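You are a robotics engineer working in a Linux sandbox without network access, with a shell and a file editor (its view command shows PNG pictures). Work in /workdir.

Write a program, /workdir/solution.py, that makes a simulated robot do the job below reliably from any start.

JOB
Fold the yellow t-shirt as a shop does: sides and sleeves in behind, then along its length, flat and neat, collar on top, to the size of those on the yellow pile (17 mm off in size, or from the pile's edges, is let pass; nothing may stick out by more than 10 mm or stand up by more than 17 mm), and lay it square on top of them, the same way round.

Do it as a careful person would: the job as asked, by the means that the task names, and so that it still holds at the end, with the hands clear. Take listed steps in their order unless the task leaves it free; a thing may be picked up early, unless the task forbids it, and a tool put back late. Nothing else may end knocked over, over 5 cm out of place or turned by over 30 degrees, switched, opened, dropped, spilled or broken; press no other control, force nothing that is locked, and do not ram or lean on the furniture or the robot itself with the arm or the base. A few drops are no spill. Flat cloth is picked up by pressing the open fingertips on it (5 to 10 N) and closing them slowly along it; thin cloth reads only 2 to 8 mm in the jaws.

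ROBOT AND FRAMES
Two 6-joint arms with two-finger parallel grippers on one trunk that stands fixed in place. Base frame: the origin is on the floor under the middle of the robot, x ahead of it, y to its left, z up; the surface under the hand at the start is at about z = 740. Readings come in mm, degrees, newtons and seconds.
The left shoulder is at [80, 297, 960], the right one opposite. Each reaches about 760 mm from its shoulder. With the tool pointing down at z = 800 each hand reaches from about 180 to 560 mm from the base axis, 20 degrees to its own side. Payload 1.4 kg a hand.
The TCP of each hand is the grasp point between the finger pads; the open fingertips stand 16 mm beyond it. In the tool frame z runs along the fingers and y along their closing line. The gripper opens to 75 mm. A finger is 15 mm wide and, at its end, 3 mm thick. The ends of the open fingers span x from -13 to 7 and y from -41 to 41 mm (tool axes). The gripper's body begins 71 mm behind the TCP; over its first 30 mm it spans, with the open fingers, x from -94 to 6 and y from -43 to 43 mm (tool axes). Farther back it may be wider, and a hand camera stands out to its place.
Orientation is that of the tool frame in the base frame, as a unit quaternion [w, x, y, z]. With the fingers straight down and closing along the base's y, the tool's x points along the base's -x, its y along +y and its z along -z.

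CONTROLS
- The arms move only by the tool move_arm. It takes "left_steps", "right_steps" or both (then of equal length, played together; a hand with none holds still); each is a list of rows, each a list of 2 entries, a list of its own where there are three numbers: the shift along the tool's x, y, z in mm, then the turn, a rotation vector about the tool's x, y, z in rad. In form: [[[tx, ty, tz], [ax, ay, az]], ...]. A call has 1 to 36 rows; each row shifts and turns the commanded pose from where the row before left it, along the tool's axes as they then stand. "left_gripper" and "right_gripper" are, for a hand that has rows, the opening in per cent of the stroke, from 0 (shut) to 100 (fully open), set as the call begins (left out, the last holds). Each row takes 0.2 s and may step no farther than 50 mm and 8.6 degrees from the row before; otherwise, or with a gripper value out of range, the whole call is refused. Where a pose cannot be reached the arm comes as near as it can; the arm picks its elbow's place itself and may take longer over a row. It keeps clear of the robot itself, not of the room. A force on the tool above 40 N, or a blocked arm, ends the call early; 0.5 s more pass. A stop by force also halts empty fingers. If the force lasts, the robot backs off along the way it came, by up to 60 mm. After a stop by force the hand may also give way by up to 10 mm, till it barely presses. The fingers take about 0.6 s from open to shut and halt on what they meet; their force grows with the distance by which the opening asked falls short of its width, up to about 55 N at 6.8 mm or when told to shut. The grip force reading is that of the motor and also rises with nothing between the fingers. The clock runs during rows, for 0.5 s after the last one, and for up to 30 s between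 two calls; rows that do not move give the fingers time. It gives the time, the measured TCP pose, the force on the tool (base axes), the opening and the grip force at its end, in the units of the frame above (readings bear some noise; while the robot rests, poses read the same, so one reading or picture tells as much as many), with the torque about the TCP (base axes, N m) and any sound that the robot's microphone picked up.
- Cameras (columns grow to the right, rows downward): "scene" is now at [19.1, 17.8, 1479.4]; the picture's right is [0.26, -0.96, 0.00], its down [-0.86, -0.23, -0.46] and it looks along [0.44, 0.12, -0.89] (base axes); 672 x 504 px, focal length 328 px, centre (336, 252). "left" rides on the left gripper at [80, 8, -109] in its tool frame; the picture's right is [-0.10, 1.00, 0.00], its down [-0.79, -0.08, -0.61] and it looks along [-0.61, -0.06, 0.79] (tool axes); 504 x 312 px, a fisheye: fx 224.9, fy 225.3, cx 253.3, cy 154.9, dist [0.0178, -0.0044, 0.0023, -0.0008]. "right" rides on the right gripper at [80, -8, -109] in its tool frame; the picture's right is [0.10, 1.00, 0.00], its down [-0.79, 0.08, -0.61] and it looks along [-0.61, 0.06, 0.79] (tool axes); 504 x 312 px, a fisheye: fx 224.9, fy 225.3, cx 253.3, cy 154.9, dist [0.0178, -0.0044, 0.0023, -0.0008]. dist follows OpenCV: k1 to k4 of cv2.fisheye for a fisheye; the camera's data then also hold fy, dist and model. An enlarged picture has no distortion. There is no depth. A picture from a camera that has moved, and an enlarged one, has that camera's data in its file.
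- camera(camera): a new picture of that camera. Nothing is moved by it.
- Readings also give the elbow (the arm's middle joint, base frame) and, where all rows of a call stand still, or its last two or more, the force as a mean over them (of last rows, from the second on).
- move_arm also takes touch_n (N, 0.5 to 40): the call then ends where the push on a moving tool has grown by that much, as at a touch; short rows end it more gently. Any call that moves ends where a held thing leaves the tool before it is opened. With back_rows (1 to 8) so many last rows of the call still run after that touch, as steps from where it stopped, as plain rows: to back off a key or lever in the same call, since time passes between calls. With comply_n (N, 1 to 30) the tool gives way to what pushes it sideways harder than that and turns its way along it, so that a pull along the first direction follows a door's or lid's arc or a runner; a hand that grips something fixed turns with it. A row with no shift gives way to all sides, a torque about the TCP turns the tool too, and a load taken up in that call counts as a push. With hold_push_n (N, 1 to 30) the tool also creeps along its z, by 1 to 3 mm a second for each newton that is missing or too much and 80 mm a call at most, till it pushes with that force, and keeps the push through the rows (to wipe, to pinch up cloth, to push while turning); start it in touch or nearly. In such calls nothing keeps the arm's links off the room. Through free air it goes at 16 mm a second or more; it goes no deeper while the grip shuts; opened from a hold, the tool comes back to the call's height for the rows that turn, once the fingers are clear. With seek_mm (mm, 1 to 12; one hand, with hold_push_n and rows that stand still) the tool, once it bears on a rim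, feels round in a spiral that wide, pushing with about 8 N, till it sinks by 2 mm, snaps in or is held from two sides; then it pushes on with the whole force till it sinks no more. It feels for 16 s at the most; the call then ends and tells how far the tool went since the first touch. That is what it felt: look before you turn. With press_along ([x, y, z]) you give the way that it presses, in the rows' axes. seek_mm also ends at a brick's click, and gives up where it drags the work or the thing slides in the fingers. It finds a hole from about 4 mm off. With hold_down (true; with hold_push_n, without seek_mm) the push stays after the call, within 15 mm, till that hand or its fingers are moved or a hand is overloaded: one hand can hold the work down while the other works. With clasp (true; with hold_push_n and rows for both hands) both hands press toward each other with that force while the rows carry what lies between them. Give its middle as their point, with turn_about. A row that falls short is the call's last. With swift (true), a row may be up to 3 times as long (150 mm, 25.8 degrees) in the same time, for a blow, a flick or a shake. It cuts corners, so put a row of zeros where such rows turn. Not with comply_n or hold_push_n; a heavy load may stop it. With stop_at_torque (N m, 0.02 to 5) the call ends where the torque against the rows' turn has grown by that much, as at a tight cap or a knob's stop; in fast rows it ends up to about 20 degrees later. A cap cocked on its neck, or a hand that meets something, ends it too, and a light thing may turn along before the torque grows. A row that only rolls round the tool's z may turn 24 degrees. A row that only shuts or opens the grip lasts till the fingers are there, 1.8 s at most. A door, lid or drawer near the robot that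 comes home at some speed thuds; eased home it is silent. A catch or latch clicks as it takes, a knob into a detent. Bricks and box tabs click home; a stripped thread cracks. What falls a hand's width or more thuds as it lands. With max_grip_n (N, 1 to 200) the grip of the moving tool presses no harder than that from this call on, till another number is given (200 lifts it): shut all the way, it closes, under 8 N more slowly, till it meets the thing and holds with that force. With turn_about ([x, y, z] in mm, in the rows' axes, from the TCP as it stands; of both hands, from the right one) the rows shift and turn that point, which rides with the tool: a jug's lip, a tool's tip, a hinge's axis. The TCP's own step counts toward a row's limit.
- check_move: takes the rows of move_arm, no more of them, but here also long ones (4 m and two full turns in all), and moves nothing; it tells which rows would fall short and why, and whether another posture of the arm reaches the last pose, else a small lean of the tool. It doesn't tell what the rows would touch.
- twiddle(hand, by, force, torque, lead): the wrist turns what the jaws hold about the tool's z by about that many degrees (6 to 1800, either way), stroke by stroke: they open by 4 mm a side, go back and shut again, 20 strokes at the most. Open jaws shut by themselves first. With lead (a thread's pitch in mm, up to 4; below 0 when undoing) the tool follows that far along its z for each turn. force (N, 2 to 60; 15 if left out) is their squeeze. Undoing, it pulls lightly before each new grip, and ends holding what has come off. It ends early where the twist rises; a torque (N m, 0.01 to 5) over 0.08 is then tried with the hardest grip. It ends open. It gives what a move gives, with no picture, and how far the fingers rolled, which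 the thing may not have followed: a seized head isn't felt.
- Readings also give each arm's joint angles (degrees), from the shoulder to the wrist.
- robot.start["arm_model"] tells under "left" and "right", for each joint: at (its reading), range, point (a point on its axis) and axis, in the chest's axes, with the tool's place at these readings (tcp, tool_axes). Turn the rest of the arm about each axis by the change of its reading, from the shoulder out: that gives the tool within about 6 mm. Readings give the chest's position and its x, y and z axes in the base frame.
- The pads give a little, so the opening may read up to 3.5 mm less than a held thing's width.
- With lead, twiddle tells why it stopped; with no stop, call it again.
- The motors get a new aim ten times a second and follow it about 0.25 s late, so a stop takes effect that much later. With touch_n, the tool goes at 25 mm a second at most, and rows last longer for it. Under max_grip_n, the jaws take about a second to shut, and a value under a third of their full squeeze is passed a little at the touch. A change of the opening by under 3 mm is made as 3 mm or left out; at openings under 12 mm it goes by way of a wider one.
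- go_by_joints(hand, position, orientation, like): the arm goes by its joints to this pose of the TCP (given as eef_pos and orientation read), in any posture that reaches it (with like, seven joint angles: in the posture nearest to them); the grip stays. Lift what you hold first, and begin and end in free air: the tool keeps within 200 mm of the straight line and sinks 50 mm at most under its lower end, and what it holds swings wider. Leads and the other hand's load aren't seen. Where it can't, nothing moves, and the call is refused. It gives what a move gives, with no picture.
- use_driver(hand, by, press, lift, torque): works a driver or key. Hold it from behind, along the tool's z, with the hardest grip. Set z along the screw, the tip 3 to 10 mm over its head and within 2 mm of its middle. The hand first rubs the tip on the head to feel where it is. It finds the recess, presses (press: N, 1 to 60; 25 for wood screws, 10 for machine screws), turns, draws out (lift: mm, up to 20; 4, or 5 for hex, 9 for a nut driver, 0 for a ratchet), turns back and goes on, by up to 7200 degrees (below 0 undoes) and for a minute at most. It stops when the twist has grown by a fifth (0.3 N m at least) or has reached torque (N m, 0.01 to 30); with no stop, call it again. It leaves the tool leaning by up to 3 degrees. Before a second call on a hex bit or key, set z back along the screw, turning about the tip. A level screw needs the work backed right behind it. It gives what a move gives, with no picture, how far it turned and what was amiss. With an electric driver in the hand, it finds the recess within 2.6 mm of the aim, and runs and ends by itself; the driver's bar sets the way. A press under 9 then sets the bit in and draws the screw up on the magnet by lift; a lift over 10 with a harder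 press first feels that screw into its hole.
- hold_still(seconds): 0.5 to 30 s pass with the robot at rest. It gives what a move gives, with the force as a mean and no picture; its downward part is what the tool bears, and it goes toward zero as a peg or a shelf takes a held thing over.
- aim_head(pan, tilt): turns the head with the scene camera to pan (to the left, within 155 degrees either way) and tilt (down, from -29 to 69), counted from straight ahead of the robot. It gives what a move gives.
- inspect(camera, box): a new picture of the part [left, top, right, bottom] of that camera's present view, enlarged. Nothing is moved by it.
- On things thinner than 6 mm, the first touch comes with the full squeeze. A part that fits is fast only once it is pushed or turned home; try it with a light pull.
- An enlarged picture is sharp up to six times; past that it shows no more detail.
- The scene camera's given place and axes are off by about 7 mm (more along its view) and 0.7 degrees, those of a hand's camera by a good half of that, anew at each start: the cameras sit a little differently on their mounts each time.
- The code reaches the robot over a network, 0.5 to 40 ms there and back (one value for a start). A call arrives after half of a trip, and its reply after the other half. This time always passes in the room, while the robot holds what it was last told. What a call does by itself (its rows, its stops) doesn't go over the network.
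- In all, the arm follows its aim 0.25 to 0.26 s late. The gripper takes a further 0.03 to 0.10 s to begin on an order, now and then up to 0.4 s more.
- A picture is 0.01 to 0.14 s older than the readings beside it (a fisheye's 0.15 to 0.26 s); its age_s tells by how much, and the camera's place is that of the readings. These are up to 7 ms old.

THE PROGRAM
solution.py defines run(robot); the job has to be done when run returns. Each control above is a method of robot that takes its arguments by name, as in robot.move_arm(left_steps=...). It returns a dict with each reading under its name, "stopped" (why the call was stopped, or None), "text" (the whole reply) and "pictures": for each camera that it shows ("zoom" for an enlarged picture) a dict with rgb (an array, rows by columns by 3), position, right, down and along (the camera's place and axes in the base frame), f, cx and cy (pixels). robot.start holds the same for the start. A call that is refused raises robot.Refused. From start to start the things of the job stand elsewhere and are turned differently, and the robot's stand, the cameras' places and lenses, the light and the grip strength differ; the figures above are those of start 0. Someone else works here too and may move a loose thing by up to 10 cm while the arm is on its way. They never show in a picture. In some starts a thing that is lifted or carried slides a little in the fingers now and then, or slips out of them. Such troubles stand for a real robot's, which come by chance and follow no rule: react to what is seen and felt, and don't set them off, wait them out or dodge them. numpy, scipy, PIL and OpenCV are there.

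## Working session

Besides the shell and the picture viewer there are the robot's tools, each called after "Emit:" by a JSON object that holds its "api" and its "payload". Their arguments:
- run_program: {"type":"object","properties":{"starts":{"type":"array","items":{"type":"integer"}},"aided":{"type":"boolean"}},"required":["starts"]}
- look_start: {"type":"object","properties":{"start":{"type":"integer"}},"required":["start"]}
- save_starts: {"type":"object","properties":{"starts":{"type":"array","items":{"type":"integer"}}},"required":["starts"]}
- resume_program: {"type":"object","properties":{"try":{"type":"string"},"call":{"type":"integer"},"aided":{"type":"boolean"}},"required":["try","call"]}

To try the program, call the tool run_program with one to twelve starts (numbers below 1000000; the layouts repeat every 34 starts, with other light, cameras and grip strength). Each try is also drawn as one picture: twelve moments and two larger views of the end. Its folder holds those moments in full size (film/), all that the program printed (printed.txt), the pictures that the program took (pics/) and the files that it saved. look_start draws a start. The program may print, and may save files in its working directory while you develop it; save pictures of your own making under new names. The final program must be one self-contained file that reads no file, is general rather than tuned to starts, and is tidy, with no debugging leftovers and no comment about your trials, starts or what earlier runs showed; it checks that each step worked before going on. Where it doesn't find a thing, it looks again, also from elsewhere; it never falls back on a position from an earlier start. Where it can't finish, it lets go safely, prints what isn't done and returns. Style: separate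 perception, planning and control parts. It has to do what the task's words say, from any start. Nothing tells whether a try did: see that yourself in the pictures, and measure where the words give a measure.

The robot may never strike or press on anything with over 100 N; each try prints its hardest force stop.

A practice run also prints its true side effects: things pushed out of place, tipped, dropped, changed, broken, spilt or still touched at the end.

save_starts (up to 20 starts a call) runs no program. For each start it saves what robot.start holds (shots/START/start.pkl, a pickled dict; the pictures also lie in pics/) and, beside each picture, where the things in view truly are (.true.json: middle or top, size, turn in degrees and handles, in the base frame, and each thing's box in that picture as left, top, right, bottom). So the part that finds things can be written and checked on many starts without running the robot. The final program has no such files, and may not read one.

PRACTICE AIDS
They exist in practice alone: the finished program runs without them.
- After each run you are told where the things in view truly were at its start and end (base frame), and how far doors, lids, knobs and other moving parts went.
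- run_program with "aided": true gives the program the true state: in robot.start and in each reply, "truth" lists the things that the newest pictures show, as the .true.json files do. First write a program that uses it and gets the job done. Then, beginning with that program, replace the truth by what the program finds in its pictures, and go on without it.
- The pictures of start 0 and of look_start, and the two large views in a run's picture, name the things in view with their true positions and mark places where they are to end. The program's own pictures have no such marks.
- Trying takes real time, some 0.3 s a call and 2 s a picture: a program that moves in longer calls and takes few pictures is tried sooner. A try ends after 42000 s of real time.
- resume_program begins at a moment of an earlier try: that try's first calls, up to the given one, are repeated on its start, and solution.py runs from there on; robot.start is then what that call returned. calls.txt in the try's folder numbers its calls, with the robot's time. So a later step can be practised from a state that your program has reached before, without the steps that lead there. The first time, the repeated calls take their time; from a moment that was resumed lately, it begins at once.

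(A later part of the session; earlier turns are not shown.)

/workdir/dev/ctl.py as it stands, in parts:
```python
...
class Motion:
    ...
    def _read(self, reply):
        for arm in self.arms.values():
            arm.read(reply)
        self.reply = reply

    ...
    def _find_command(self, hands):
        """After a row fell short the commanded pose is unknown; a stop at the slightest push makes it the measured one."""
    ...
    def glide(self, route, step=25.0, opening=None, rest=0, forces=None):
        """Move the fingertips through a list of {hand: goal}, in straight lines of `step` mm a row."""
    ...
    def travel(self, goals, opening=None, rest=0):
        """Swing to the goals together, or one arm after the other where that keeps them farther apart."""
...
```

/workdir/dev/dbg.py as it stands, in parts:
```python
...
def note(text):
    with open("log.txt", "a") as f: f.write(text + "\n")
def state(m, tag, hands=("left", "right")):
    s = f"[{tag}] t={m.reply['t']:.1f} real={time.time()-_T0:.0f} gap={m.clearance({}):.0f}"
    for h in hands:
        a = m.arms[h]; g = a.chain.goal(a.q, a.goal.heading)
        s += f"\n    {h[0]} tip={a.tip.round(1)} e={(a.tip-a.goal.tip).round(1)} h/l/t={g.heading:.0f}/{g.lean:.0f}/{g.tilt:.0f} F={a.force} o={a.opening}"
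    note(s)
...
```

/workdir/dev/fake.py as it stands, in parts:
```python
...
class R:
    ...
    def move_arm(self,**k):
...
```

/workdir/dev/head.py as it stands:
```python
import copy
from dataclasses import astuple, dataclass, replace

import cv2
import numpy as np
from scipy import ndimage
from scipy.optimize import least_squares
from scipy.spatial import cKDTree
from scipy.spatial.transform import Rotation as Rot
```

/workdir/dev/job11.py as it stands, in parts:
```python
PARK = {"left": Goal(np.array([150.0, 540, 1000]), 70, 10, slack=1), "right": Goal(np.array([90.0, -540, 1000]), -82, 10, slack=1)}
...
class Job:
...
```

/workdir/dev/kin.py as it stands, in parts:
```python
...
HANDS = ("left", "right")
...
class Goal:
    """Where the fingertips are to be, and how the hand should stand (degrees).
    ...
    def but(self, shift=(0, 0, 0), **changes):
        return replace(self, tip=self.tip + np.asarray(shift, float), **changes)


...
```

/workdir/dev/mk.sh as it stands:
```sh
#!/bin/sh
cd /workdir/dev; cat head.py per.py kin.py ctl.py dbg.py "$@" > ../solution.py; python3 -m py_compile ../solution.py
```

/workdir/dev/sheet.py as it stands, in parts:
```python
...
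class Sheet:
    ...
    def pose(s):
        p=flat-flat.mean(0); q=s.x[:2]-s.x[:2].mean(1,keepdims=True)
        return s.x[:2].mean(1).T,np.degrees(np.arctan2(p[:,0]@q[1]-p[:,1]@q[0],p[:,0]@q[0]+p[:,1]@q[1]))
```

View /tmp/b.png

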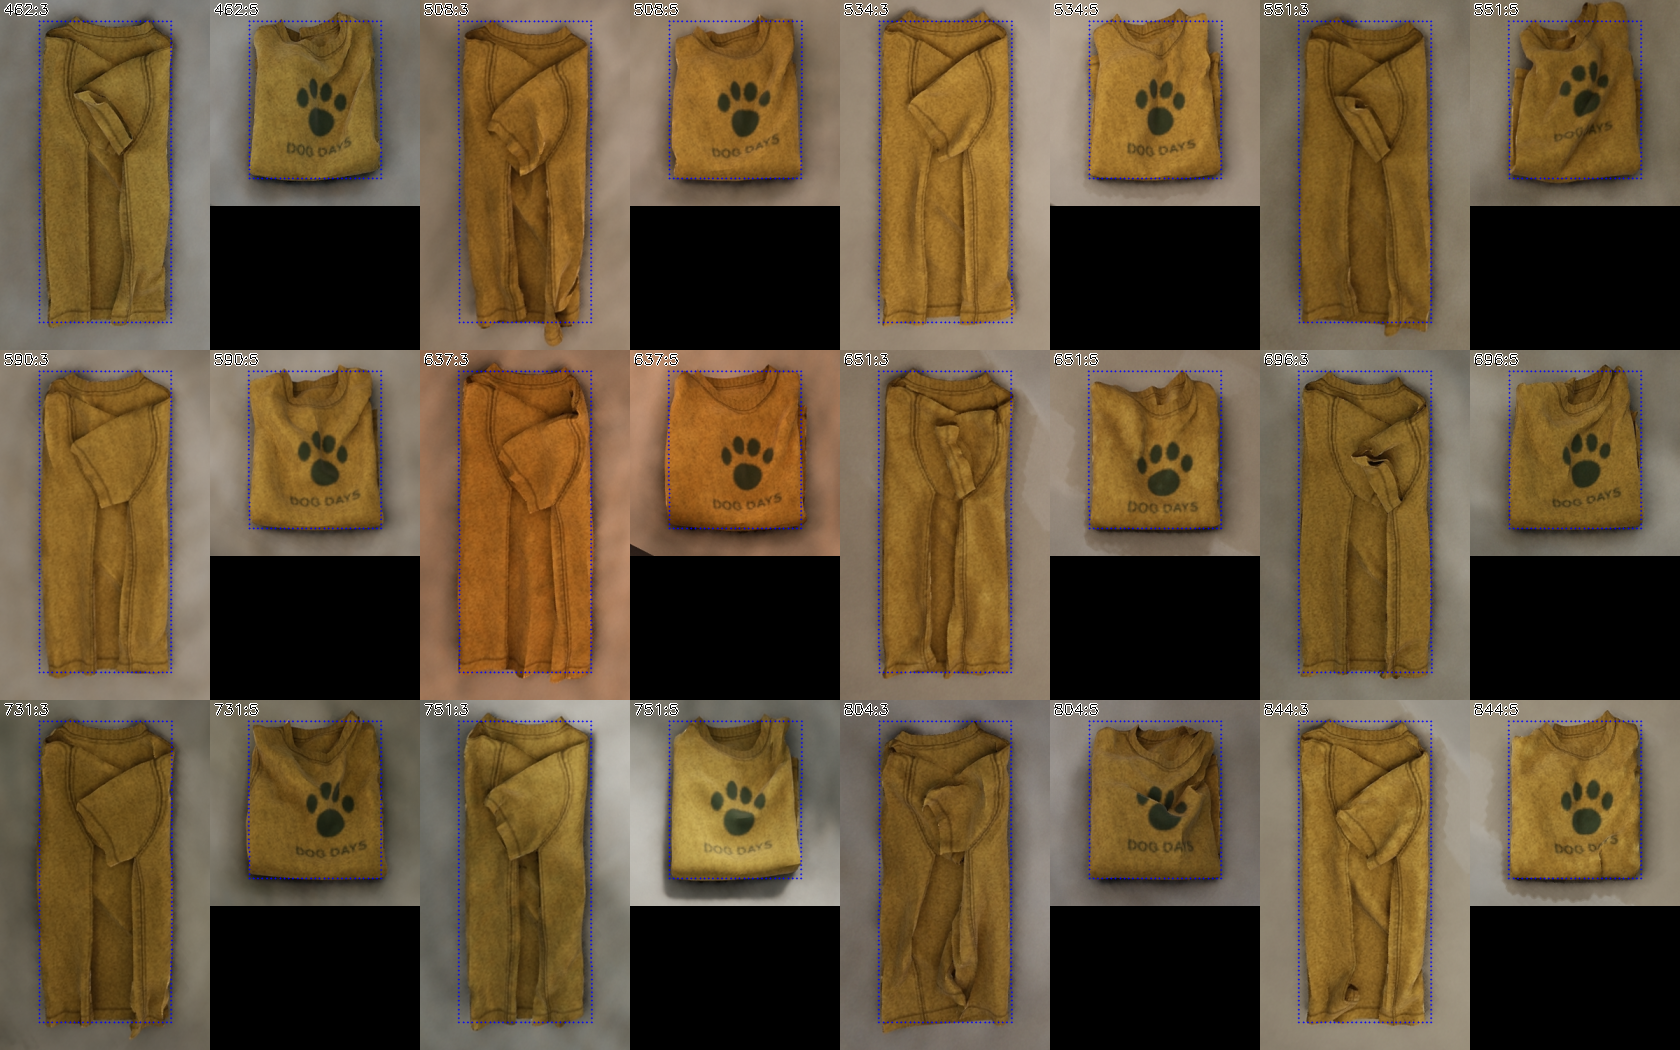

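```bash
cd /workdir/dev; python3 stereo.py 026 6 2>&1 | tail -15; for d in ../runs/026_start*; do echo $d $(grep TRUTH $d/log.txt | sed -E 's/.*top ([0-9]+) own.*/\1/' | tr '\n' ' '); done; cat ../runs/026_start551/log.txt | sed -n '/^3:/,/^5:/p' | cut -c1-260
```

```text
../runs/026_start462 748 766 767 763 774 956 829 784 784 783 878 837 837 839 830
../runs/026_start508 748 756 762 763 786 956 833 779 779 783 877 834 832 834 829
../runs/026_start534 749 767 766 765 769 961 831 779 779 782 867 827 822 828 822
../runs/026_start551 748 756 765 764 777 956 859 783 783 785 873 831 831 829 824
../runs/026_start590 748 766 769 768 768 955 828 785 785 786 873 835 831 833 818
../runs/026_start637 749 760 767 763 778 957 824 777 777 777 865 826 823 824 819
../runs/026_start651 750 762 766 766 771 942 822 782 782 781 818 826 832 834 835
../runs/026_start696 748 760 767 765 786 956 822 786 786 786 867 829 826 830 823
../runs/026_start731 748 764 766 765 777 952 826 786 786 783 871 826 824 829 821
../runs/026_start751 749 765 770 769 771 948 810 777 777 779 871 825 829 827 830
../runs/026_start804 748 769 769 769 779 942 819 790 790 784 867 826 826 828 825
../runs/026_start844 748 757 778 776 776 957 825 777 777 783 873 829 832 831 818
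3: at [666.3 247. ] -132.8 shift [ -2.  -18.9] 1.6 left [89. 91. 92. 91. 92. 90. 88. 86. 84. 86.] right [-88. -92. -92. -92. -90. -88. -88. -87. -85. -84.] end 432 [384. 422. 422. 417. 416. 416. 421. 428. 428. 422.]
  left sees: change [ 7.9 -5.4  2.1] [-0.1  0.2 -0.6] share 0.84 n 588 surprise 14
  right sees: change [0.7 0.2 2.3] [ 0.1 -0.5 -0. ] share 0.69 n 282 surprise 1
[press 12] t=117.9 real=2790 gap=43
    l tip=[334.9  -3.7 739.9] e=[-4.9  3.  -2.1] h/l/t=-43/32/6 F=[ 0.5 -1.6  9.6] o=53.8
    r tip=[440.3 -97.4 734.6] e=[0.1 0.3 3.6] h/l/t=136/14/-3 F=[-1.3 -0.7 10.3] o=53.8
  left touch: off -5.1 sd 2.8
  right touch: off -9.4 sd 3.1
  landed {'left': (array([ 2.9,  8.1, -4.2]), 2.3, np.float64(9.0)), 'right': (array([12.1,  3.6, -4.3]), 4.1, np.float64(9.5))}
  corners {'left': (423.0, -67.0), 'right': (421.5, 68.5)} got {'left': array([400.1, -70.4]), 'right': array([395.7,  74.9])}
[towed] t=124.6 real=3423 gap=61
    l tip=[186.7  14.5 933.2] e=[-0.2  1.5  1.9] h/l/t=-65/33/3 F=[ 1.2 -1.8  0.2] o=2.2
    r tip=[ 253.9 -114.7  918.7] e=[ 0.2 -0.3  0.1] h/l/t=114/25/-3 F=[2.1 1.5 0.6] o=4.0
  TRUTH top 956 own [[475, 112, 751], [480, 60, 757], [216, 8, 894], [310, -48, 863]] neck [218, -42, 937] corners [[191, 32, 935], [272, -124, 936], [525, -6, 744], [460, 158, 742]]
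  SLAB [309, -401, 771] -27 tilt 0
  SLAB [317, -397, 750] -30 tilt 0
  hem guess [488.6  66.5] -156.6 found [ 8.7 -5.4] 2.7 share 0.77 hands [284.   -8.2]
  TRUTH top 859 own [[477, 116, 751], [481, 59, 756], [472, 113, 782], [422, 73, 746]] neck [479, 80, 823] corners [[320, 94, 754], [407, -63, 755], [541, 30, 804], [461, 158, 742]]
[laid] t=129.7 real=3880 gap=50
    l tip=[454.1 132.5 797.2] e=[ 1.8 -1.6  2.2] h/l/t=-64/34/0 F=[-2.4  0.7  0.7] o=2.2
    r tip=[504.5   5.5 800.9] e=[3.8 7.4 5.9] h/l/t=111/30/-8 F=[-0.3  0.5  0.4] o=4.0
  TRUTH top 783 own [[476, 116, 750], [483, 56, 753], [484, 127, 760], [422, 74, 747]] neck [550, 119, 742] corners [[320, 94, 755], [407, -63, 754], [617, 66, 742], [510, 179, 746]]
  SLAB [309, -401, 771] -27 tilt 0
  SLAB [317, -397, 750] -30 tilt 0
5: at [343.8   1.8] 27.5 shift [44.   0.1] 1.3 left [91. 92. 92. 91. 90. 89. 87. 85. 63.] right [-86. -93. -89. -90. -92. -91. -93. -81. -81.] end 252 [140. 245. 252. 249. 249. 226. 211. 212. 218. 215.]
```

View /tmp/a.png

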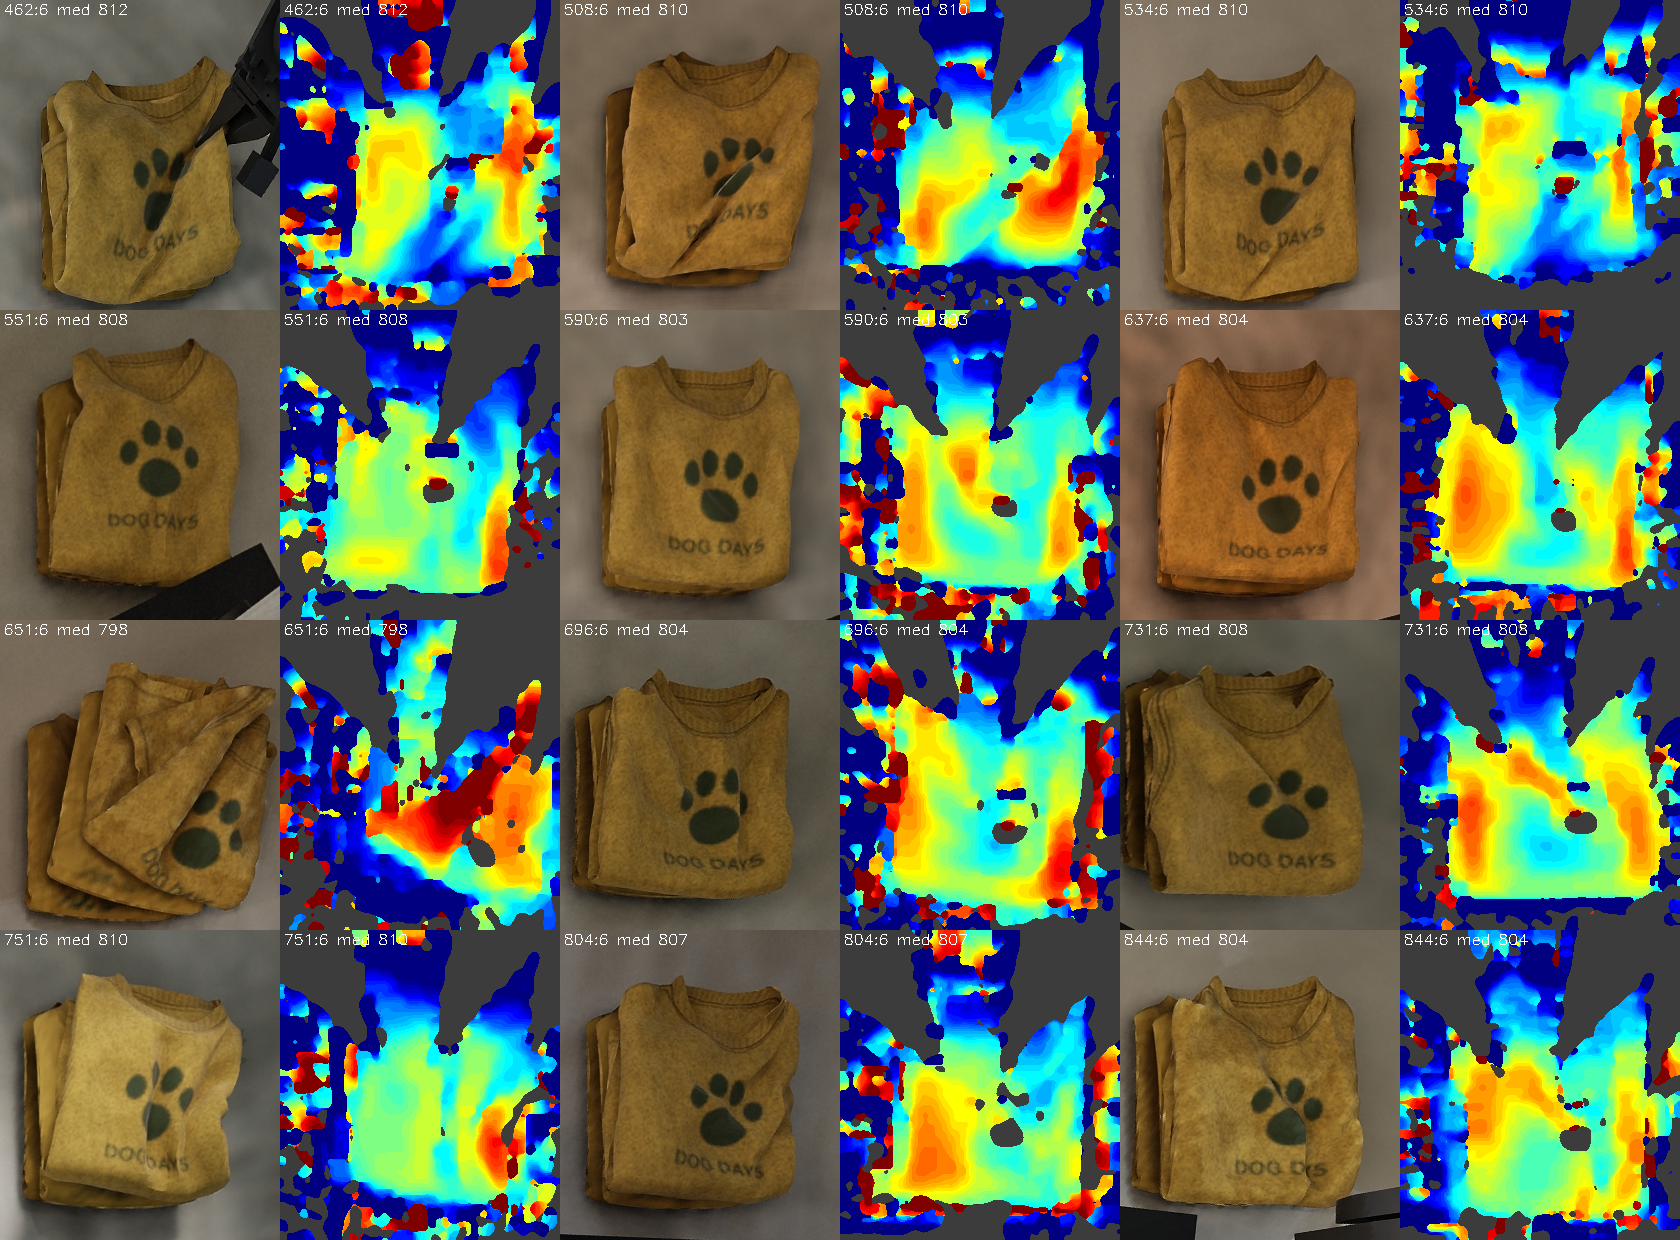

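```bash
cd /workdir/runs; cat 02*_start*/log.txt 01[4-9]*_start*/log.txt 2>/dev/null | grep -E "STOP|SHORT" | sed -E 's/-?[0-9.]+/N/g' | cut -c1-230 | sort | uniq -c | sort -rn | head -20; echo; grep -E "STOP|SHORT|hard|travel|weak|MISSED" 02[56]_start*/log.txt | cut -c1-220
```

```text
     57   SHORT ['right'] row N (row N: the arm would meet the robot's body; short by N mm and N degrees)
     48   STOP stopped in row N (right hand): the force on the tool changed by as much as was asked; the commanded pose now lies on the row's line, as far along as the tool got
     37   STOP stopped in row N (left hand): the force on the tool changed by as much as was asked; the commanded pose now lies on the row's line, as far along as the tool got
     33   SHORT ['left '] row N (row N: the arm would meet the robot's body; short by N mm and N degrees)
     25   STOP stopped in row N (left hand): the force on the tool passed its limit at N N (the readings are from after the stop); the commanded pose is now the measured one
     10   STOP stopped in row N (left hand): the arm was blocked; the commanded pose is now the measured one
      7   STOP stopped in row N (right hand): the arm was blocked; the commanded pose is now the measured one
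      5   SHORT ['left '] row N (row N: joint N at its end (N is at the shoulder); short by N mm and N degrees)
      4   STOP stopped in row N (left hand): the held thing left the tool; the commanded pose is now the measured one
      3   STOP stopped in row N (right hand): the force on the tool passed its limit at N N (the readings are from after the stop); the commanded pose is now the measured one
      3   STOP stopped in row N (left hand): the arm was blocked (arm near the robot's body); the commanded pose is now the measured one
      2   STOP stopped in row N (right hand): the held thing left the tool; the commanded pose is now the measured one
      2   STOP stopped in row N (left hand): the arm was blocked (hand on the robot's body); the commanded pose is now the measured one
      2   SHORT ['right'] row N (row N: joint N at its end (N is at the shoulder); short by N mm and N degrees)
      1   STOP stopped in row N (right hand): the force on the tool changed by as much as was asked (hand on the robot's body); the commanded pose now lies on the row's line, as far along as the tool got
      1   STOP stopped in row N (right hand): the arm was blocked (hand on the robot's body); the commanded pose is now the measured one
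      1   SHORT ['right'] row N (row N: the arm can't take that pose from this posture; short by N mm and N degrees)

025_start126/log.txt:  hard goal miss 18 gap 256 r [677. -33. 735.] q [22. 81. 34. 22. 83. -8.]
025_start126/log.txt:  STOP stopped in row 2 (right hand): the arm was blocked; the commanded pose is now the measured one
025_start126/log.txt:  weak ['right']
025_start126/log.txt:  STOP stopped in row 1 (right hand): the arm was blocked; the commanded pose is now the measured one
025_start202/log.txt:  hard goal miss 28 gap 194 r [677. -40. 735.] q [21. 81. 34. 21. 83. -8.]
025_start202/log.txt:  STOP stopped in row 3 (right hand): the arm was blocked; the commanded pose is now the measured one
025_start202/log.txt:  weak ['right']
025_start202/log.txt:  STOP stopped in row 3 (right hand): the arm was blocked; the commanded pose is now the measured one
025_start206/log.txt:  weak ['right']
025_start354/log.txt:  STOP stopped in row 5 (left hand): the held thing left the tool; the commanded pose is now the measured one
025_start88/log.txt:  hard goal miss 20 gap 199 r [707. -98. 735.] q [17. 81. 34. 21. 89. -1.]
026_start551/log.txt:  SHORT ['right'] row 1 (row 1: the arm would meet the robot's body; short by 5.0 mm and 1.0 degrees)
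026_start551/log.txt:  STOP stopped in row 3 (right hand): the force on the tool changed by as much as was asked; the commanded pose now lies on the row's line, as far along as the tool got
026_start551/log.txt:  hard goal miss 23 gap 534 r [ 173. -409.  798.] q [-48.  18. 130.  46.  74. -20.]
026_start590/log.txt:  hard goal miss 18 gap 518 r [ 659. -250.  756.] q [  1.  75.  35.  44.  74. -14.]
026_start590/log.txt:  hard goal miss 30 gap 519 r [ 674. -295.  836.] q [ -3.  66.  35.  46.  74. -17.]
026_start637/log.txt:  hard goal miss 18 gap 518 r [ 665. -232.  756.] q [  2.  74.  36.  46.  74. -19.]
026_start637/log.txt:  hard goal miss 31 gap 519 r [ 686. -275.  836.] q [ -1.  66.  36.  47.  75. -22.]
026_start637/log.txt:  weak ['right']
026_start651/log.txt:  MISSED ['right']
026_start651/log.txt:  hard goal miss 20 gap 30 r [309. 168. 770.] q [63. 64. 50. 53. 95. 17.]
026_start651/log.txt:  MISSED ['right']
026_start651/log.txt:  hard goal miss 22 gap 527 r [ 653. -507.  836.] q [-24.  67.  35.  45.  72. -20.]
026_start696/log.txt:  MISSED ['left']
026_start696/log.txt:  hard goal miss 21 gap 517 r [ 633. -245.  756.] q [  3.  73.  36.  51.  77. -47.]
026_start696/log.txt:  hard goal miss 40 gap 516 r [ 672. -273.  836.] q [  1.  66.  36.  48.  80. -47.]
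026_start696/log.txt:  hard goal miss 18 gap 520 r [ 614. -278.  745.] q [ -6.  75.  36.  53.  60. -38.]
026_start696/log.txt:  hard goal miss 28 gap 520 r [ 614. -278.  740.] q [ -6.  75.  36.  53.  62. -35.]
026_start696/log.txt:  hard goal miss 33 gap 520 r [ 616. -283.  739.] q [ -6.  75.  36.  52.  63. -34.]
026_start804/log.txt:  hard goal miss 17 gap 197 l [292. 127. 730.] q [ 33.  33. 122.  27.  89.  33.] r [653. -51. 730.] q [ 19.  80.  34.  29.  71. -25.]
026_start804/log.txt:  hard goal miss 22 gap 34 r [453. -86. 769.] q [  16.   62.   59.   74.   50. -115.]
026_start804/log.txt:  hard goal miss 123 gap 19 r [453. -86. 741.] q [  21.   65.   57.   72.   62. -115.]
026_start804/log.txt:  hard goal miss 141 gap 18 r [453. -86. 736.] q [  22.   64.   59.   70.   64. -115.]
026_start804/log.txt:  hard goal miss 148 gap 17 r [453. -86. 731.] q [  22.   63.   62.   66.   66. -115.]
```

```bash
cd /workdir/runs; cat 026_start637/log.txt | cut -c1-200 | grep -v SLAB; tail -5 026_start637/calls.txt | cut -c1-200
```

```text
START [230.5   4.3] -2.6 pile [ 364.  -345.1] -13.7
  TRUTH top 749 own [[224, 169, 742], [206, -163, 742], [547, -267, 743], [574, 237, 743]] neck [649, -20, 742] corners [[206, -163, 742], [547, -267, 743], [574, 237, 743], [224, 169, 742]]
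0: shift [-1.6 -0.3] 0.0 share 0.99 strain 0.2
  middles [[445.0, -6.0], [441.0, 36.0], [438.0, 57.0], [437.0, 77.0], [441.0, 104.0], [452.0, 134.0], [470.0, 165.0]]
  costs left [  8   2   1   1   1   0   0   0   8  77 195]
  hold left (30, 135) heading 60.0
  costs right [28 19 10  3  0  0  0  0  7  2 10]
  hold right (362, -165) heading 40.0
  left sees: change [15.2 12.4 -6.4] [ 1.6 -1.5  1.9] share 1.00 n 663 surprise 5
  right sees: change [6.7 1.7 4.2] [-1.5  0.1 -0.8] share 0.99 n 471 surprise 4
[press 7] t=18.1 real=166 gap=284
    l tip=[268.  135.  737.9] e=[ 3.1 -2.   2.9] h/l/t=60/5/-1 F=[ 2.1 -0.3  7.4] o=40.0
    r tip=[ 586.1 -179.7  745.6] e=[ 0.6 -1.4  5.6] h/l/t=39/20/-0 F=[-1.5 -0.7  7.8] o=40.0
  left touch: off -5.1 sd 3.7
  right touch: off 2.6 sd 4.3
  landed {'left': (array([ 3. , -4.3, -1.6]), 3.6, np.float64(7.3)), 'right': (array([-0.6,  2. ,  1.7]), 3.4, np.float64(10.6))}
[laid] t=26.3 real=803 gap=181
    l tip=[577.9 357.7 744.1] e=[-2.4 -2.7 -1.9] h/l/t=-21/6/0 F=[-7.  -0.4  1. ] o=3.5
    r tip=[324.2   3.2 747.6] e=[2.2 2.3 1.6] h/l/t=-41/21/0 F=[-1.2 -1.9  0.4] o=3.2
  TRUTH top 760 own [[599, 369, 746], [286, 346, 742], [227, 10, 741], [700, 92, 742]] neck [475, -51, 742] corners [[286, 346, 742], [227, 10, 741], [700, 92, 742], [599, 369, 746]]
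1: shift [15.3  8.7] -1.7 share 0.97 strain 1.0
  left sees: change [  1.8 -11.6   3.2] [-1.   0.1 -0.1] share 1.00 n 544 surprise 11
  right sees: change [ 4.3 -0.5 -4.9] [-0.4  0.   0.2] share 0.89 n 782 surprise 7
[press 2] t=45.3 real=992 gap=159
    l tip=[360.5 328.1 741.5] e=[-6.9 -1.   1.5] h/l/t=95/12/1 F=[-0.8 -0.4 10.3] o=39.4
    r tip=[386.2 -31.9 741.2] e=[-3.3 -3.3  1.2] h/l/t=95/12/1 F=[0.9 0.3 8. ] o=40.2
  left touch: off -1.5 sd 2.9
  right touch: off -1.8 sd 3.0
  landed {'left': (array([-4.1, -0.8, -0.4]), 3.5, np.float64(8.7)), 'right': (array([-1.2, -3.2, -0.2]), 3.2, np.float64(9.0))}
[top] t=53.4 real=1400 gap=53
    l tip=[ 448.7  411.  1114.2] e=[-5.7 -3.2 -5.8] h/l/t=41/29/-8 F=[-3.5 -2.2 -4.4] o=3.2
    r tip=[ 189.9  141.4 1115.8] e=[-0.7 -3.6 -4.2] h/l/t=50/34/9 F=[-0.5 -3.9 -4.2] o=3.0
[laid] t=59.5 real=1628 gap=133
    l tip=[712.3 152.7 759.2] e=[ 1.8 -5.6  5.2] h/l/t=35/43/-11 F=[-1.6  0.1  0.8] o=3.2
    r tip=[ 449.7 -108.2  753.3] e=[ 3.1  2.8 -0.7] h/l/t=46/13/0 F=[-3.6 -0.9  0.6] o=3.0
  TRUTH top 767 own [[587, 322, 742], [687, 207, 747], [383, 30, 747], [279, 163, 742]] neck [372, -70, 742] corners [[279, 163, 742], [434, -129, 757], [732, 161, 757], [580, 331, 745]]
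2: shift [-14.8   3.2] -0.4 share 0.98 strain 0.6
  far edge [88. 85. 87. 88. 87. 86. 87. 88. 90. 88.]
  left sees: change [ 0.7  2.5 -5.6] [0.7 0.2 0.8] share 0.78 n 347 surprise 11
  right sees: change [ 3.4 -3.5 -8.9] [-0.1  1.3  0.3] share 0.85 n 417 surprise 20
[press 12] t=83.0 real=1872 gap=41
    l tip=[585.6 323.8 736.7] e=[0.7 1.6 6.7] h/l/t=44/8/-0 F=[ 0.5 -0.5  6.5] o=40.3
    r tip=[308.4 171.2 736.7] e=[-2.4 -0.8  6.7] h/l/t=45/9/-3 F=[ 3.3  3.4 11.2] o=42.9
  left touch: off -6.3 sd 3.1
  right touch: off -6.3 sd 3.0
  landed {'left': (array([ 2.4, -1.7, -2.9]), 2.3, np.float64(9.0)), 'right': (array([-0.1, -5.9, -3.1]), 2.5, np.float64(10.0))}
  held {'left': array([ 14.8, -23.2]), 'right': array([ 315.6, -108.1])} got {'left': array([ 14.3, -41.3]), 'right': array([ 319.9, -124.9])}
  TRUTH top 763 own [[584, 326, 741], [679, 215, 747], [379, 41, 747], [288, 154, 746]] neck [368, -58, 742] corners [[280, 149, 743], [429, -118, 757], [729, 168, 751], [589, 327, 749]]
  far edge moved [-11.  -9.  -6.  -8.  -6.  -6.  -8.  -9. -10. -10.]
[laid] t=91.3 real=2444 gap=77
    l tip=[635.8 274.4 759.8] e=[ 2.5  1.4 -4.2] h/l/t=45/18/-2 F=[-5.4  0.8  0.4] o=2.2
    r tip=[465.8  13.6 784.9] e=[ 0.3 -0.8 -5.1] h/l/t=45/8/0 F=[0.2 1.  1.7] o=2.3
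  TRUTH top 778 own [[632, 284, 751], [679, 216, 747], [380, 42, 745], [464, -10, 756]] neck [368, -58, 742] corners [[324, -31, 742], [429, -118, 757], [728, 168, 751], [609, 306, 742]]
3: at [681.4 243.8] -134.3 shift [  1.  -19.1] 1.1 left [94. 92. 95. 95. 94. 93. 91. 90. 91. 88.] right [-91. -94. -93. -94. -96. -95. -92. -91. -91. -84.] end 438 [384. 423. 432. 426. 424. 424. 427. 
  left sees: change [ 3.6 -5.  -2.6] [ 0.8  0.6 -1. ] share 0.89 n 624 surprise 14
  right sees: change [0.1 0.9 4.3] [ 0.3 -0.2 -0.5] share 0.59 n 270 surprise 4
[press 12] t=115.0 real=2919 gap=42
    l tip=[348.3  -0.3 740.2] e=[-0.8 -2.5  3.2] h/l/t=-45/33/6 F=[ 0.4  0.1 10.1] o=54.0
    r tip=[454.8 -94.8 738.5] e=[-0.1 -2.2  7.5] h/l/t=135/20/-2 F=[ 0.8  0.5 11.3] o=54.0
  left touch: off -4.8 sd 2.8
  right touch: off -5.5 sd 3.0
  landed {'left': (array([ 8.9,  3.6, -3.8]), 3.2, np.float64(10.6)), 'right': (array([ 7.5,  2.6, -2.8]), 4.3, np.float64(12.4))}
  corners {'left': (420.0, -69.0), 'right': (414.0, 73.0)} got {'left': array([396.2, -65.2]), 'right': array([391.9,  76.6])}
[towed] t=122.1 real=3566 gap=59
    l tip=[185.8  14.4 935. ] e=[ 0.3 -0.3  1.9] h/l/t=-66/34/3 F=[ 2.3 -3.1  0.7] o=3.6
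    r tip=[ 257.  -117.   917.6] e=[1.  1.4 0.6] h/l/t=114/25/-4 F=[1.4 1.2 1.2] o=4.4
  TRUTH top 957 own [[424, 144, 751], [451, 65, 747], [189, 9, 898], [255, -29, 855]] neck [196, -53, 941] corners [[160, 32, 928], [248, -130, 941], [485, 5, 751], [407, 173, 746]]
  hem guess [485.1  61.3] -157.2 found [ 11.5 -39.7] 5.9 share 0.60 hands [278.6  11.1]
  TRUTH top 824 own [[423, 144, 751], [448, 62, 747], [387, 129, 765], [356, 109, 750]] neck [414, 80, 805] corners [[239, 103, 756], [326, -72, 755], [479, 0, 750], [407, 174, 742]]
[laid] t=127.1 real=3978 gap=50
    l tip=[413.3 151.8 793.1] e=[-2.4 -1.1 -1.9] h/l/t=-62/33/-0 F=[-3.3 -0.4  0.4] o=3.6
    r tip=[463.3  11.2 791. ] e=[-6.  -0.1 -4. ] h/l/t=120/25/1 F=[-5.4 -3.2  0.3] o=4.4
  TRUTH top 777 own [[423, 144, 750], [447, 63, 746], [389, 130, 760], [356, 110, 750]] neck [474, 116, 742] corners [[240, 104, 757], [325, -72, 753], [514, 30, 750], [423, 184, 759]]
5: at [288.2  14.1] 27.4 shift [12.  12.4] -1.2 left [95. 97. 99. 99. 99. 99. 97. 95. 92.] right [-100.  -97.  -98.  -99.  -99.  -99. -100.  -90.  -92.] end 230 [223. 223. 231. 223. 218. 215. 213. 214
  TRUTH top 777 own [[423, 144, 750], [447, 63, 746], [389, 130, 760], [356, 110, 750]] neck [474, 116, 742] corners [[240, 104, 757], [325, -72, 753], [514, 30, 750], [423, 184, 759]]
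PILE [ 366.3 -346.4] -13.9 share 1.00
PLAN cost 4.2 at 50 (array([ 618.4, -179.1]), 26)
  right sees: change [ 4.3 -5.6 -5.9] [-1.2 -0.5 -0.2] share 0.23 n 130 surprise 14
[press 2] t=149.0 real=4441 gap=365
    r tip=[442.2  -2.1 746.7] e=[ 0.4 -0.4  1.5] h/l/t=27/10/14 F=[0.5 0.9 8.9] o=53.6
[shut] t=151.1 real=4699 gap=359
    r tip=[439.2   8.  745. ] e=[ 3.5 -2.4  2. ] h/l/t=26/10/14 F=[-1.6 -2.7 12.9] o=8.2
  got [131.2 -75. ] edge -100.0 at 129.03390200469255
  stage at 129 got 131 span 336 turn -2 to [ 517.6 -227.9] 25.8
  hard goal miss 18 gap 518 r [ 665. -232.  756.] q [  2.  74.  36.  46.  74. -19.]
[staged] t=155.7 real=5140 gap=518
    r tip=[ 665.7 -232.1  752.5] e=[ 0.4 -0.1 -3.5] h/l/t=27/28/6 F=[-5.4  1.1  2. ] o=8.1
  hard goal miss 31 gap 519 r [ 686. -275.  836.] q [ -1.  66.  36.  47.  75. -22.]
  TRUTH top 777 own [[659, -90, 750], [679, -181, 746], [628, -109, 760], [589, -119, 750]] neck [709, -131, 742] corners [[475, -122, 749], [547, -302, 750], [739, -224, 747], [663, -54, 762]]
7: at [ 515.3 -214.1] 22.8 shift [ 4.  13.3] -3.0 left [ 99.  98.  97.  98. 100. 100.  98.  96.  96.] right [ -82.  -99. -100. -100.  -99.  -97.  -95.  -91. -102.] end 229 [219. 220. 227. 222. 218. 21
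  right sees: change [ 5.  -0.5  0.6] [-1.5 -1.2  1. ] share 0.42 n 218 surprise 11
  weak ['right']
[press 2] t=175.0 real=5502 gap=520
    r tip=[ 603.1 -278.   745.6] e=[ 8.8 -5.1  0.3] h/l/t=22/16/13 F=[0.1 1.1 7.5] o=53.8
[shut] t=177.1 real=5721 gap=520
    r tip=[ 596.6 -269.3  742.5] e=[-1.1 -4.3  0.6] h/l/t=21/15/14 F=[ 2.9 -1.7 14.5] o=6.2
  got [ 53.5 -82.4] edge -100.0 at 50
  drag at 50 grip [ 41.5 -77.4] span 324 turn -37 slip [-38.  -26.2 -18.  -12.5  -8.8] end 2.0 T [ 257.  -319.4] -13.9 clamp [-1.6 14.5]
[b] t=181.3 real=6115 gap=527
    r tip=[ 367.5 -371.5  837.8] e=[ 3.6 -0.7 -2.2] h/l/t=-8/16/24 F=[ 3.1 -0.4 -1.1] o=5.9
  TRUTH top 865 own [[519, -290, 751], [470, -368, 784], [485, -284, 783], [451, -267, 774]] neck [506, -350, 742] corners [[319, -392, 845], [479, -438, 769], [540, -262, 759], [347, -219, 765]]
  PRINT b [69.8 49. ] 19.3 score 0.55 grip in it [ 29.4 -47.7] planned 5.7
[d] t=183.4 real=6288 gap=532
    r tip=[ 290.3 -403.9  799.2] e=[2.1 0.5 1.2] h/l/t=-16/7/24 F=[-1.2  1.8  0.5] o=5.9
  TRUTH top 826 own [[462, -317, 791], [409, -396, 788], [419, -319, 801], [389, -297, 791]] neck [470, -380, 780] corners [[244, -422, 807], [436, -470, 785], [480, -292, 805], [288, -236, 799]]
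  PRINT d [ 6.6 -0.6] 7.5 score 0.86 grip in it [ 37.  -63.8] planned 0.0
  TRUE ERROR [13.8 -1.2] -0.8
[e] t=184.6 real=6451 gap=533
    r tip=[ 273.6 -400.6  796.3] e=[-2.5  0.8 -1.7] h/l/t=-15/6/24 F=[ 2.1 -0.8 -1.4] o=5.9
  TRUTH top 823 own [[452, -323, 792], [397, -402, 788], [410, -325, 801], [380, -301, 791]] neck [459, -387, 783] corners [[228, -419, 804], [421, -478, 789], [465, -290, 782], [282, -236, 798]]
  PRINT e [-4.9 -7.6] 4.8 score 0.88 grip in it [ 35.2 -60.8] planned 0.0
  TRUE ERROR [ 2.  -5.4] -2.0
[f] t=185.7 real=6580 gap=533
    r tip=[ 277.2 -400.1  798.1] e=[-1.  -1.   0.1] h/l/t=-12/7/25 F=[-1.2  1.8  0.1] o=5.9
  TRUTH top 824 own [[452, -323, 792], [397, -402, 788], [410, -325, 801], [379, -301, 791]] neck [458, -387, 783] corners [[231, -420, 807], [421, -478, 787], [470, -300, 807], [281, -236, 799]]
  PRINT f [-3.7 -6.7] 5.7 score 0.90 grip in it [ 36.3 -59.3] planned 0.0
  TRUE ERROR [ 3.6 -7.9] -3.0
  TRUTH top 819 own [[452, -323, 792], [397, -403, 787], [410, -325, 801], [379, -301, 791]] neck [458, -387, 783] corners [[226, -417, 799], [421, -478, 787], [471, -299, 806], [282, -236, 798]]
  TRUE ERROR [ 4.1 -7.4] -3.0
  PRINT end [-3.4 -6.2] 4.1 score 0.91
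[end] t=199.7 real=6778 gap=474
    l tip=[150.1 542.6 996.9] e=[ 0.1  2.6 -3.1] h/l/t=69/10/0 F=[-1.3 -2.9 -1.2] o=68.0
    r tip=[  91.4 -543.3  998.3] e=[ 1.4 -3.3 -1.7] h/l/t=-83/11/0 F=[-0.2 -2.2  1.8] o=74.6
137 195.2 s inspect
138 196.7 s move_arm
139 196.7 s camera
140 196.7 s inspect
141 199.7 s move_arm
```

```bash
cd /workdir/dev; grep -l go_by_joints *.py; for d in ../runs/02[56]_start*; do grep -E '^3:' $d/log.txt | cut -c1-52; done
cat > p20.py <<'EOF'

def run(robot):
    J = Job(robot); m = J.m
    def sync(h, pose=None):
        a = m.arms[h]; p, R = pose or a.command; x = Rot.from_matrix(R).as_quat()
        t = m.reply["t"]; before = {k: m.arms[k].pose[0] for k in HANDS}
        try:
            r = robot.go_by_joints(hand=h, position=[float(c) for c in p], orientation=[float(c) for c in (x[3], *x[:3])], like=m.reply[h + "_joint angles"])
        except robot.Refused as e:
            note(f"refused {e}"); return
        m._read(r); a.command = p, R
        note(f"sync {h} dt {r['t'] - t:.2f} stopped {r['stopped']} moved { {k: (m.arms[k].pose[0] - before[k]).round(1) for k in HANDS} } off {a.pose[0] - p} keys {[k for k in r if not k.startswith(('left', 'right', 'chest'))]}")
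        return r
    A = {"left": Goal(np.array([380.0, 200, 860]), 10, 10), "right": Goal(np.array([420.0, -200, 860]), -10, 10)}
    B = {h: g.but((40, 30, -40), heading=g.heading + 20) for h, g in A.items()}
    def tour(tag):
        m.travel(A); state(m, tag + " A"); m.glide([B]); state(m, tag + " B"); m.glide([A]); state(m, tag + " A2")
    tour("plain")
    r = sync("left"); note(r["text"] if r else ""); state(m, "after sync left"); tour("sync left")
    sync("right"); tour("sync right")
    m._read(robot.move_arm(right_steps=[[[10, -15, -10], [0.05, 0.08, 0]]])); tour("desync")
    sync("right"); state(m, "after"); tour("resync")
    sync("right", m.arms["right"].pose); m.arms["right"].lead *= 0; tour("sync to measured")
    m._find_command(["right"]); tour("find command")
    m._find_command(["right"]); tour("find command 2")
    m.travel(PARK); sync("left"); sync("right"); state(m, "park"); tour("parked")
    C = {"left": Goal(np.array([186.0, 14, 935]), -65, 33), "right": Goal(np.array([255.0, -116, 918]), 114, 25)}
    m.travel({h: g.but((150, 0, 0)) for h, g in C.items()}); m.glide([C]); state(m, "close")
    sync("left", m.arms["left"].pose); sync("right", m.arms["right"].pose); state(m, "close 2")
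    m.glide([{h: g.but((150, 0, 0)) for h, g in C.items()}]); state(m, "out")
EOF
./mk.sh per2.py per3.py job11.py p20.py
```

```text
3: at [695.1 229.1] -138.1 shift [-5.  -0.8] -1.1 le
3: at [696.8 235.8] -136.4 shift [-0.  -3.1] -0.9 le
3: at [666.7 235.1] -133.8 shift [  4.  -15.8] 0.2 l
3: at [681.8 242.4] -134.0 shift [ -2.5 -11.3] 2.0 l
3: at [676.8 232.1] -135.7 shift [ 3. -7.] -0.3 left
3: at [665.2 237.1] -132.0 shift [ 2.  -8.5] 0.6 lef
3: at [669.9 251.1] -133.4 shift [  3.  -24.2] 0.7 l
3: at [689.3 242.2] -134.2 shift [-5.5 -8. ] 0.6 lef
3: at [672.1 240.6] -132.8 shift [  5.  -18.8] 1.2 l
3: at [680.1 241.6] -135.8 shift [-0.  -9.7] -0.3 le
3: at [674.8 243. ] -134.0 shift [  0.  -16.2] 0.7 l
3: at [678.7 236.9] -134.2 shift [-3.  -5.1] -1.9 le
3: at [673.4 244.2] -134.5 shift [ -5.  -14.3] 0.2 l
3: at [665.7 258.7] -131.1 shift [ -4.  -30.1] 3.0 l
3: at [673.  240.7] -133.6 shift [ -6. -15.] 0.3 lef
3: at [666.3 247. ] -132.8 shift [ -2.  -18.9] 1.6 l
3: at [669.3 241.1] -133.4 shift [  1.  -14.6] -0.1 
3: at [681.4 243.8] -134.3 shift [  1.  -19.1] 1.1 l
3: at [654.3 264.7] -130.1 shift [ -4.  -38.9] 4.0 l
3: at [652.9 254.4] -130.4 shift [  2.  -26.6] 2.2 l
3: at [672.1 246.8] -134.4 shift [-1.  -8.6] -0.6 le
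3: at [672.8 265.1] -131.8 shift [ -8.  -35.5] 1.7 l
3: at [664.8 248.9] -132.6 shift [-1.  -5.8] -0.9 le
3: at [662.  253.1] -132.4 shift [ -4.  -22.9] 1.2 l
```

Emit:
{"api": "run_program", "payload": {"starts": [3], "aided": true}}

```text
start 3: the program ran to its end; ended at 62 s after 46 calls; force stops 0; side effects: none; picture: runs/027_start3/film.png
truly, at the start (base frame, mm): yellow t-shirt middle [474.0, -21.0, 742.0], its own corners (two of the hem, then the upper outer ends) [[215.0, 98.0, 742.0], [279.0, -229.0, 742.0], [635.0, -246.0, 743.0], [538.0, 249.0, 743.0]], the middle of its top edge [673.0, 18.0, 742.0], 100% lying open; folded yellow t-shirt middle [370.0, -378.0, 771.0], turned -84.0 degrees; folded yellow t-shirt middle [382.0, -369.0, 750.0], turned -86.0 degrees
truly, at the end (base frame, mm): yellow t-shirt middle [474.0, -21.0, 742.0], its own corners (two of the hem, then the upper outer ends) [[215.0, 98.0, 742.0], [279.0, -229.0, 742.0], [635.0, -246.0, 743.0], [538.0, 249.0, 743.0]], the middle of its top edge [673.0, 18.0, 742.0], 100% lying open; folded yellow t-shirt middle [370.0, -378.0, 771.0], turned -84.0 degrees; folded yellow t-shirt middle [382.0, -369.0, 750.0], turned -86.0 degrees
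```

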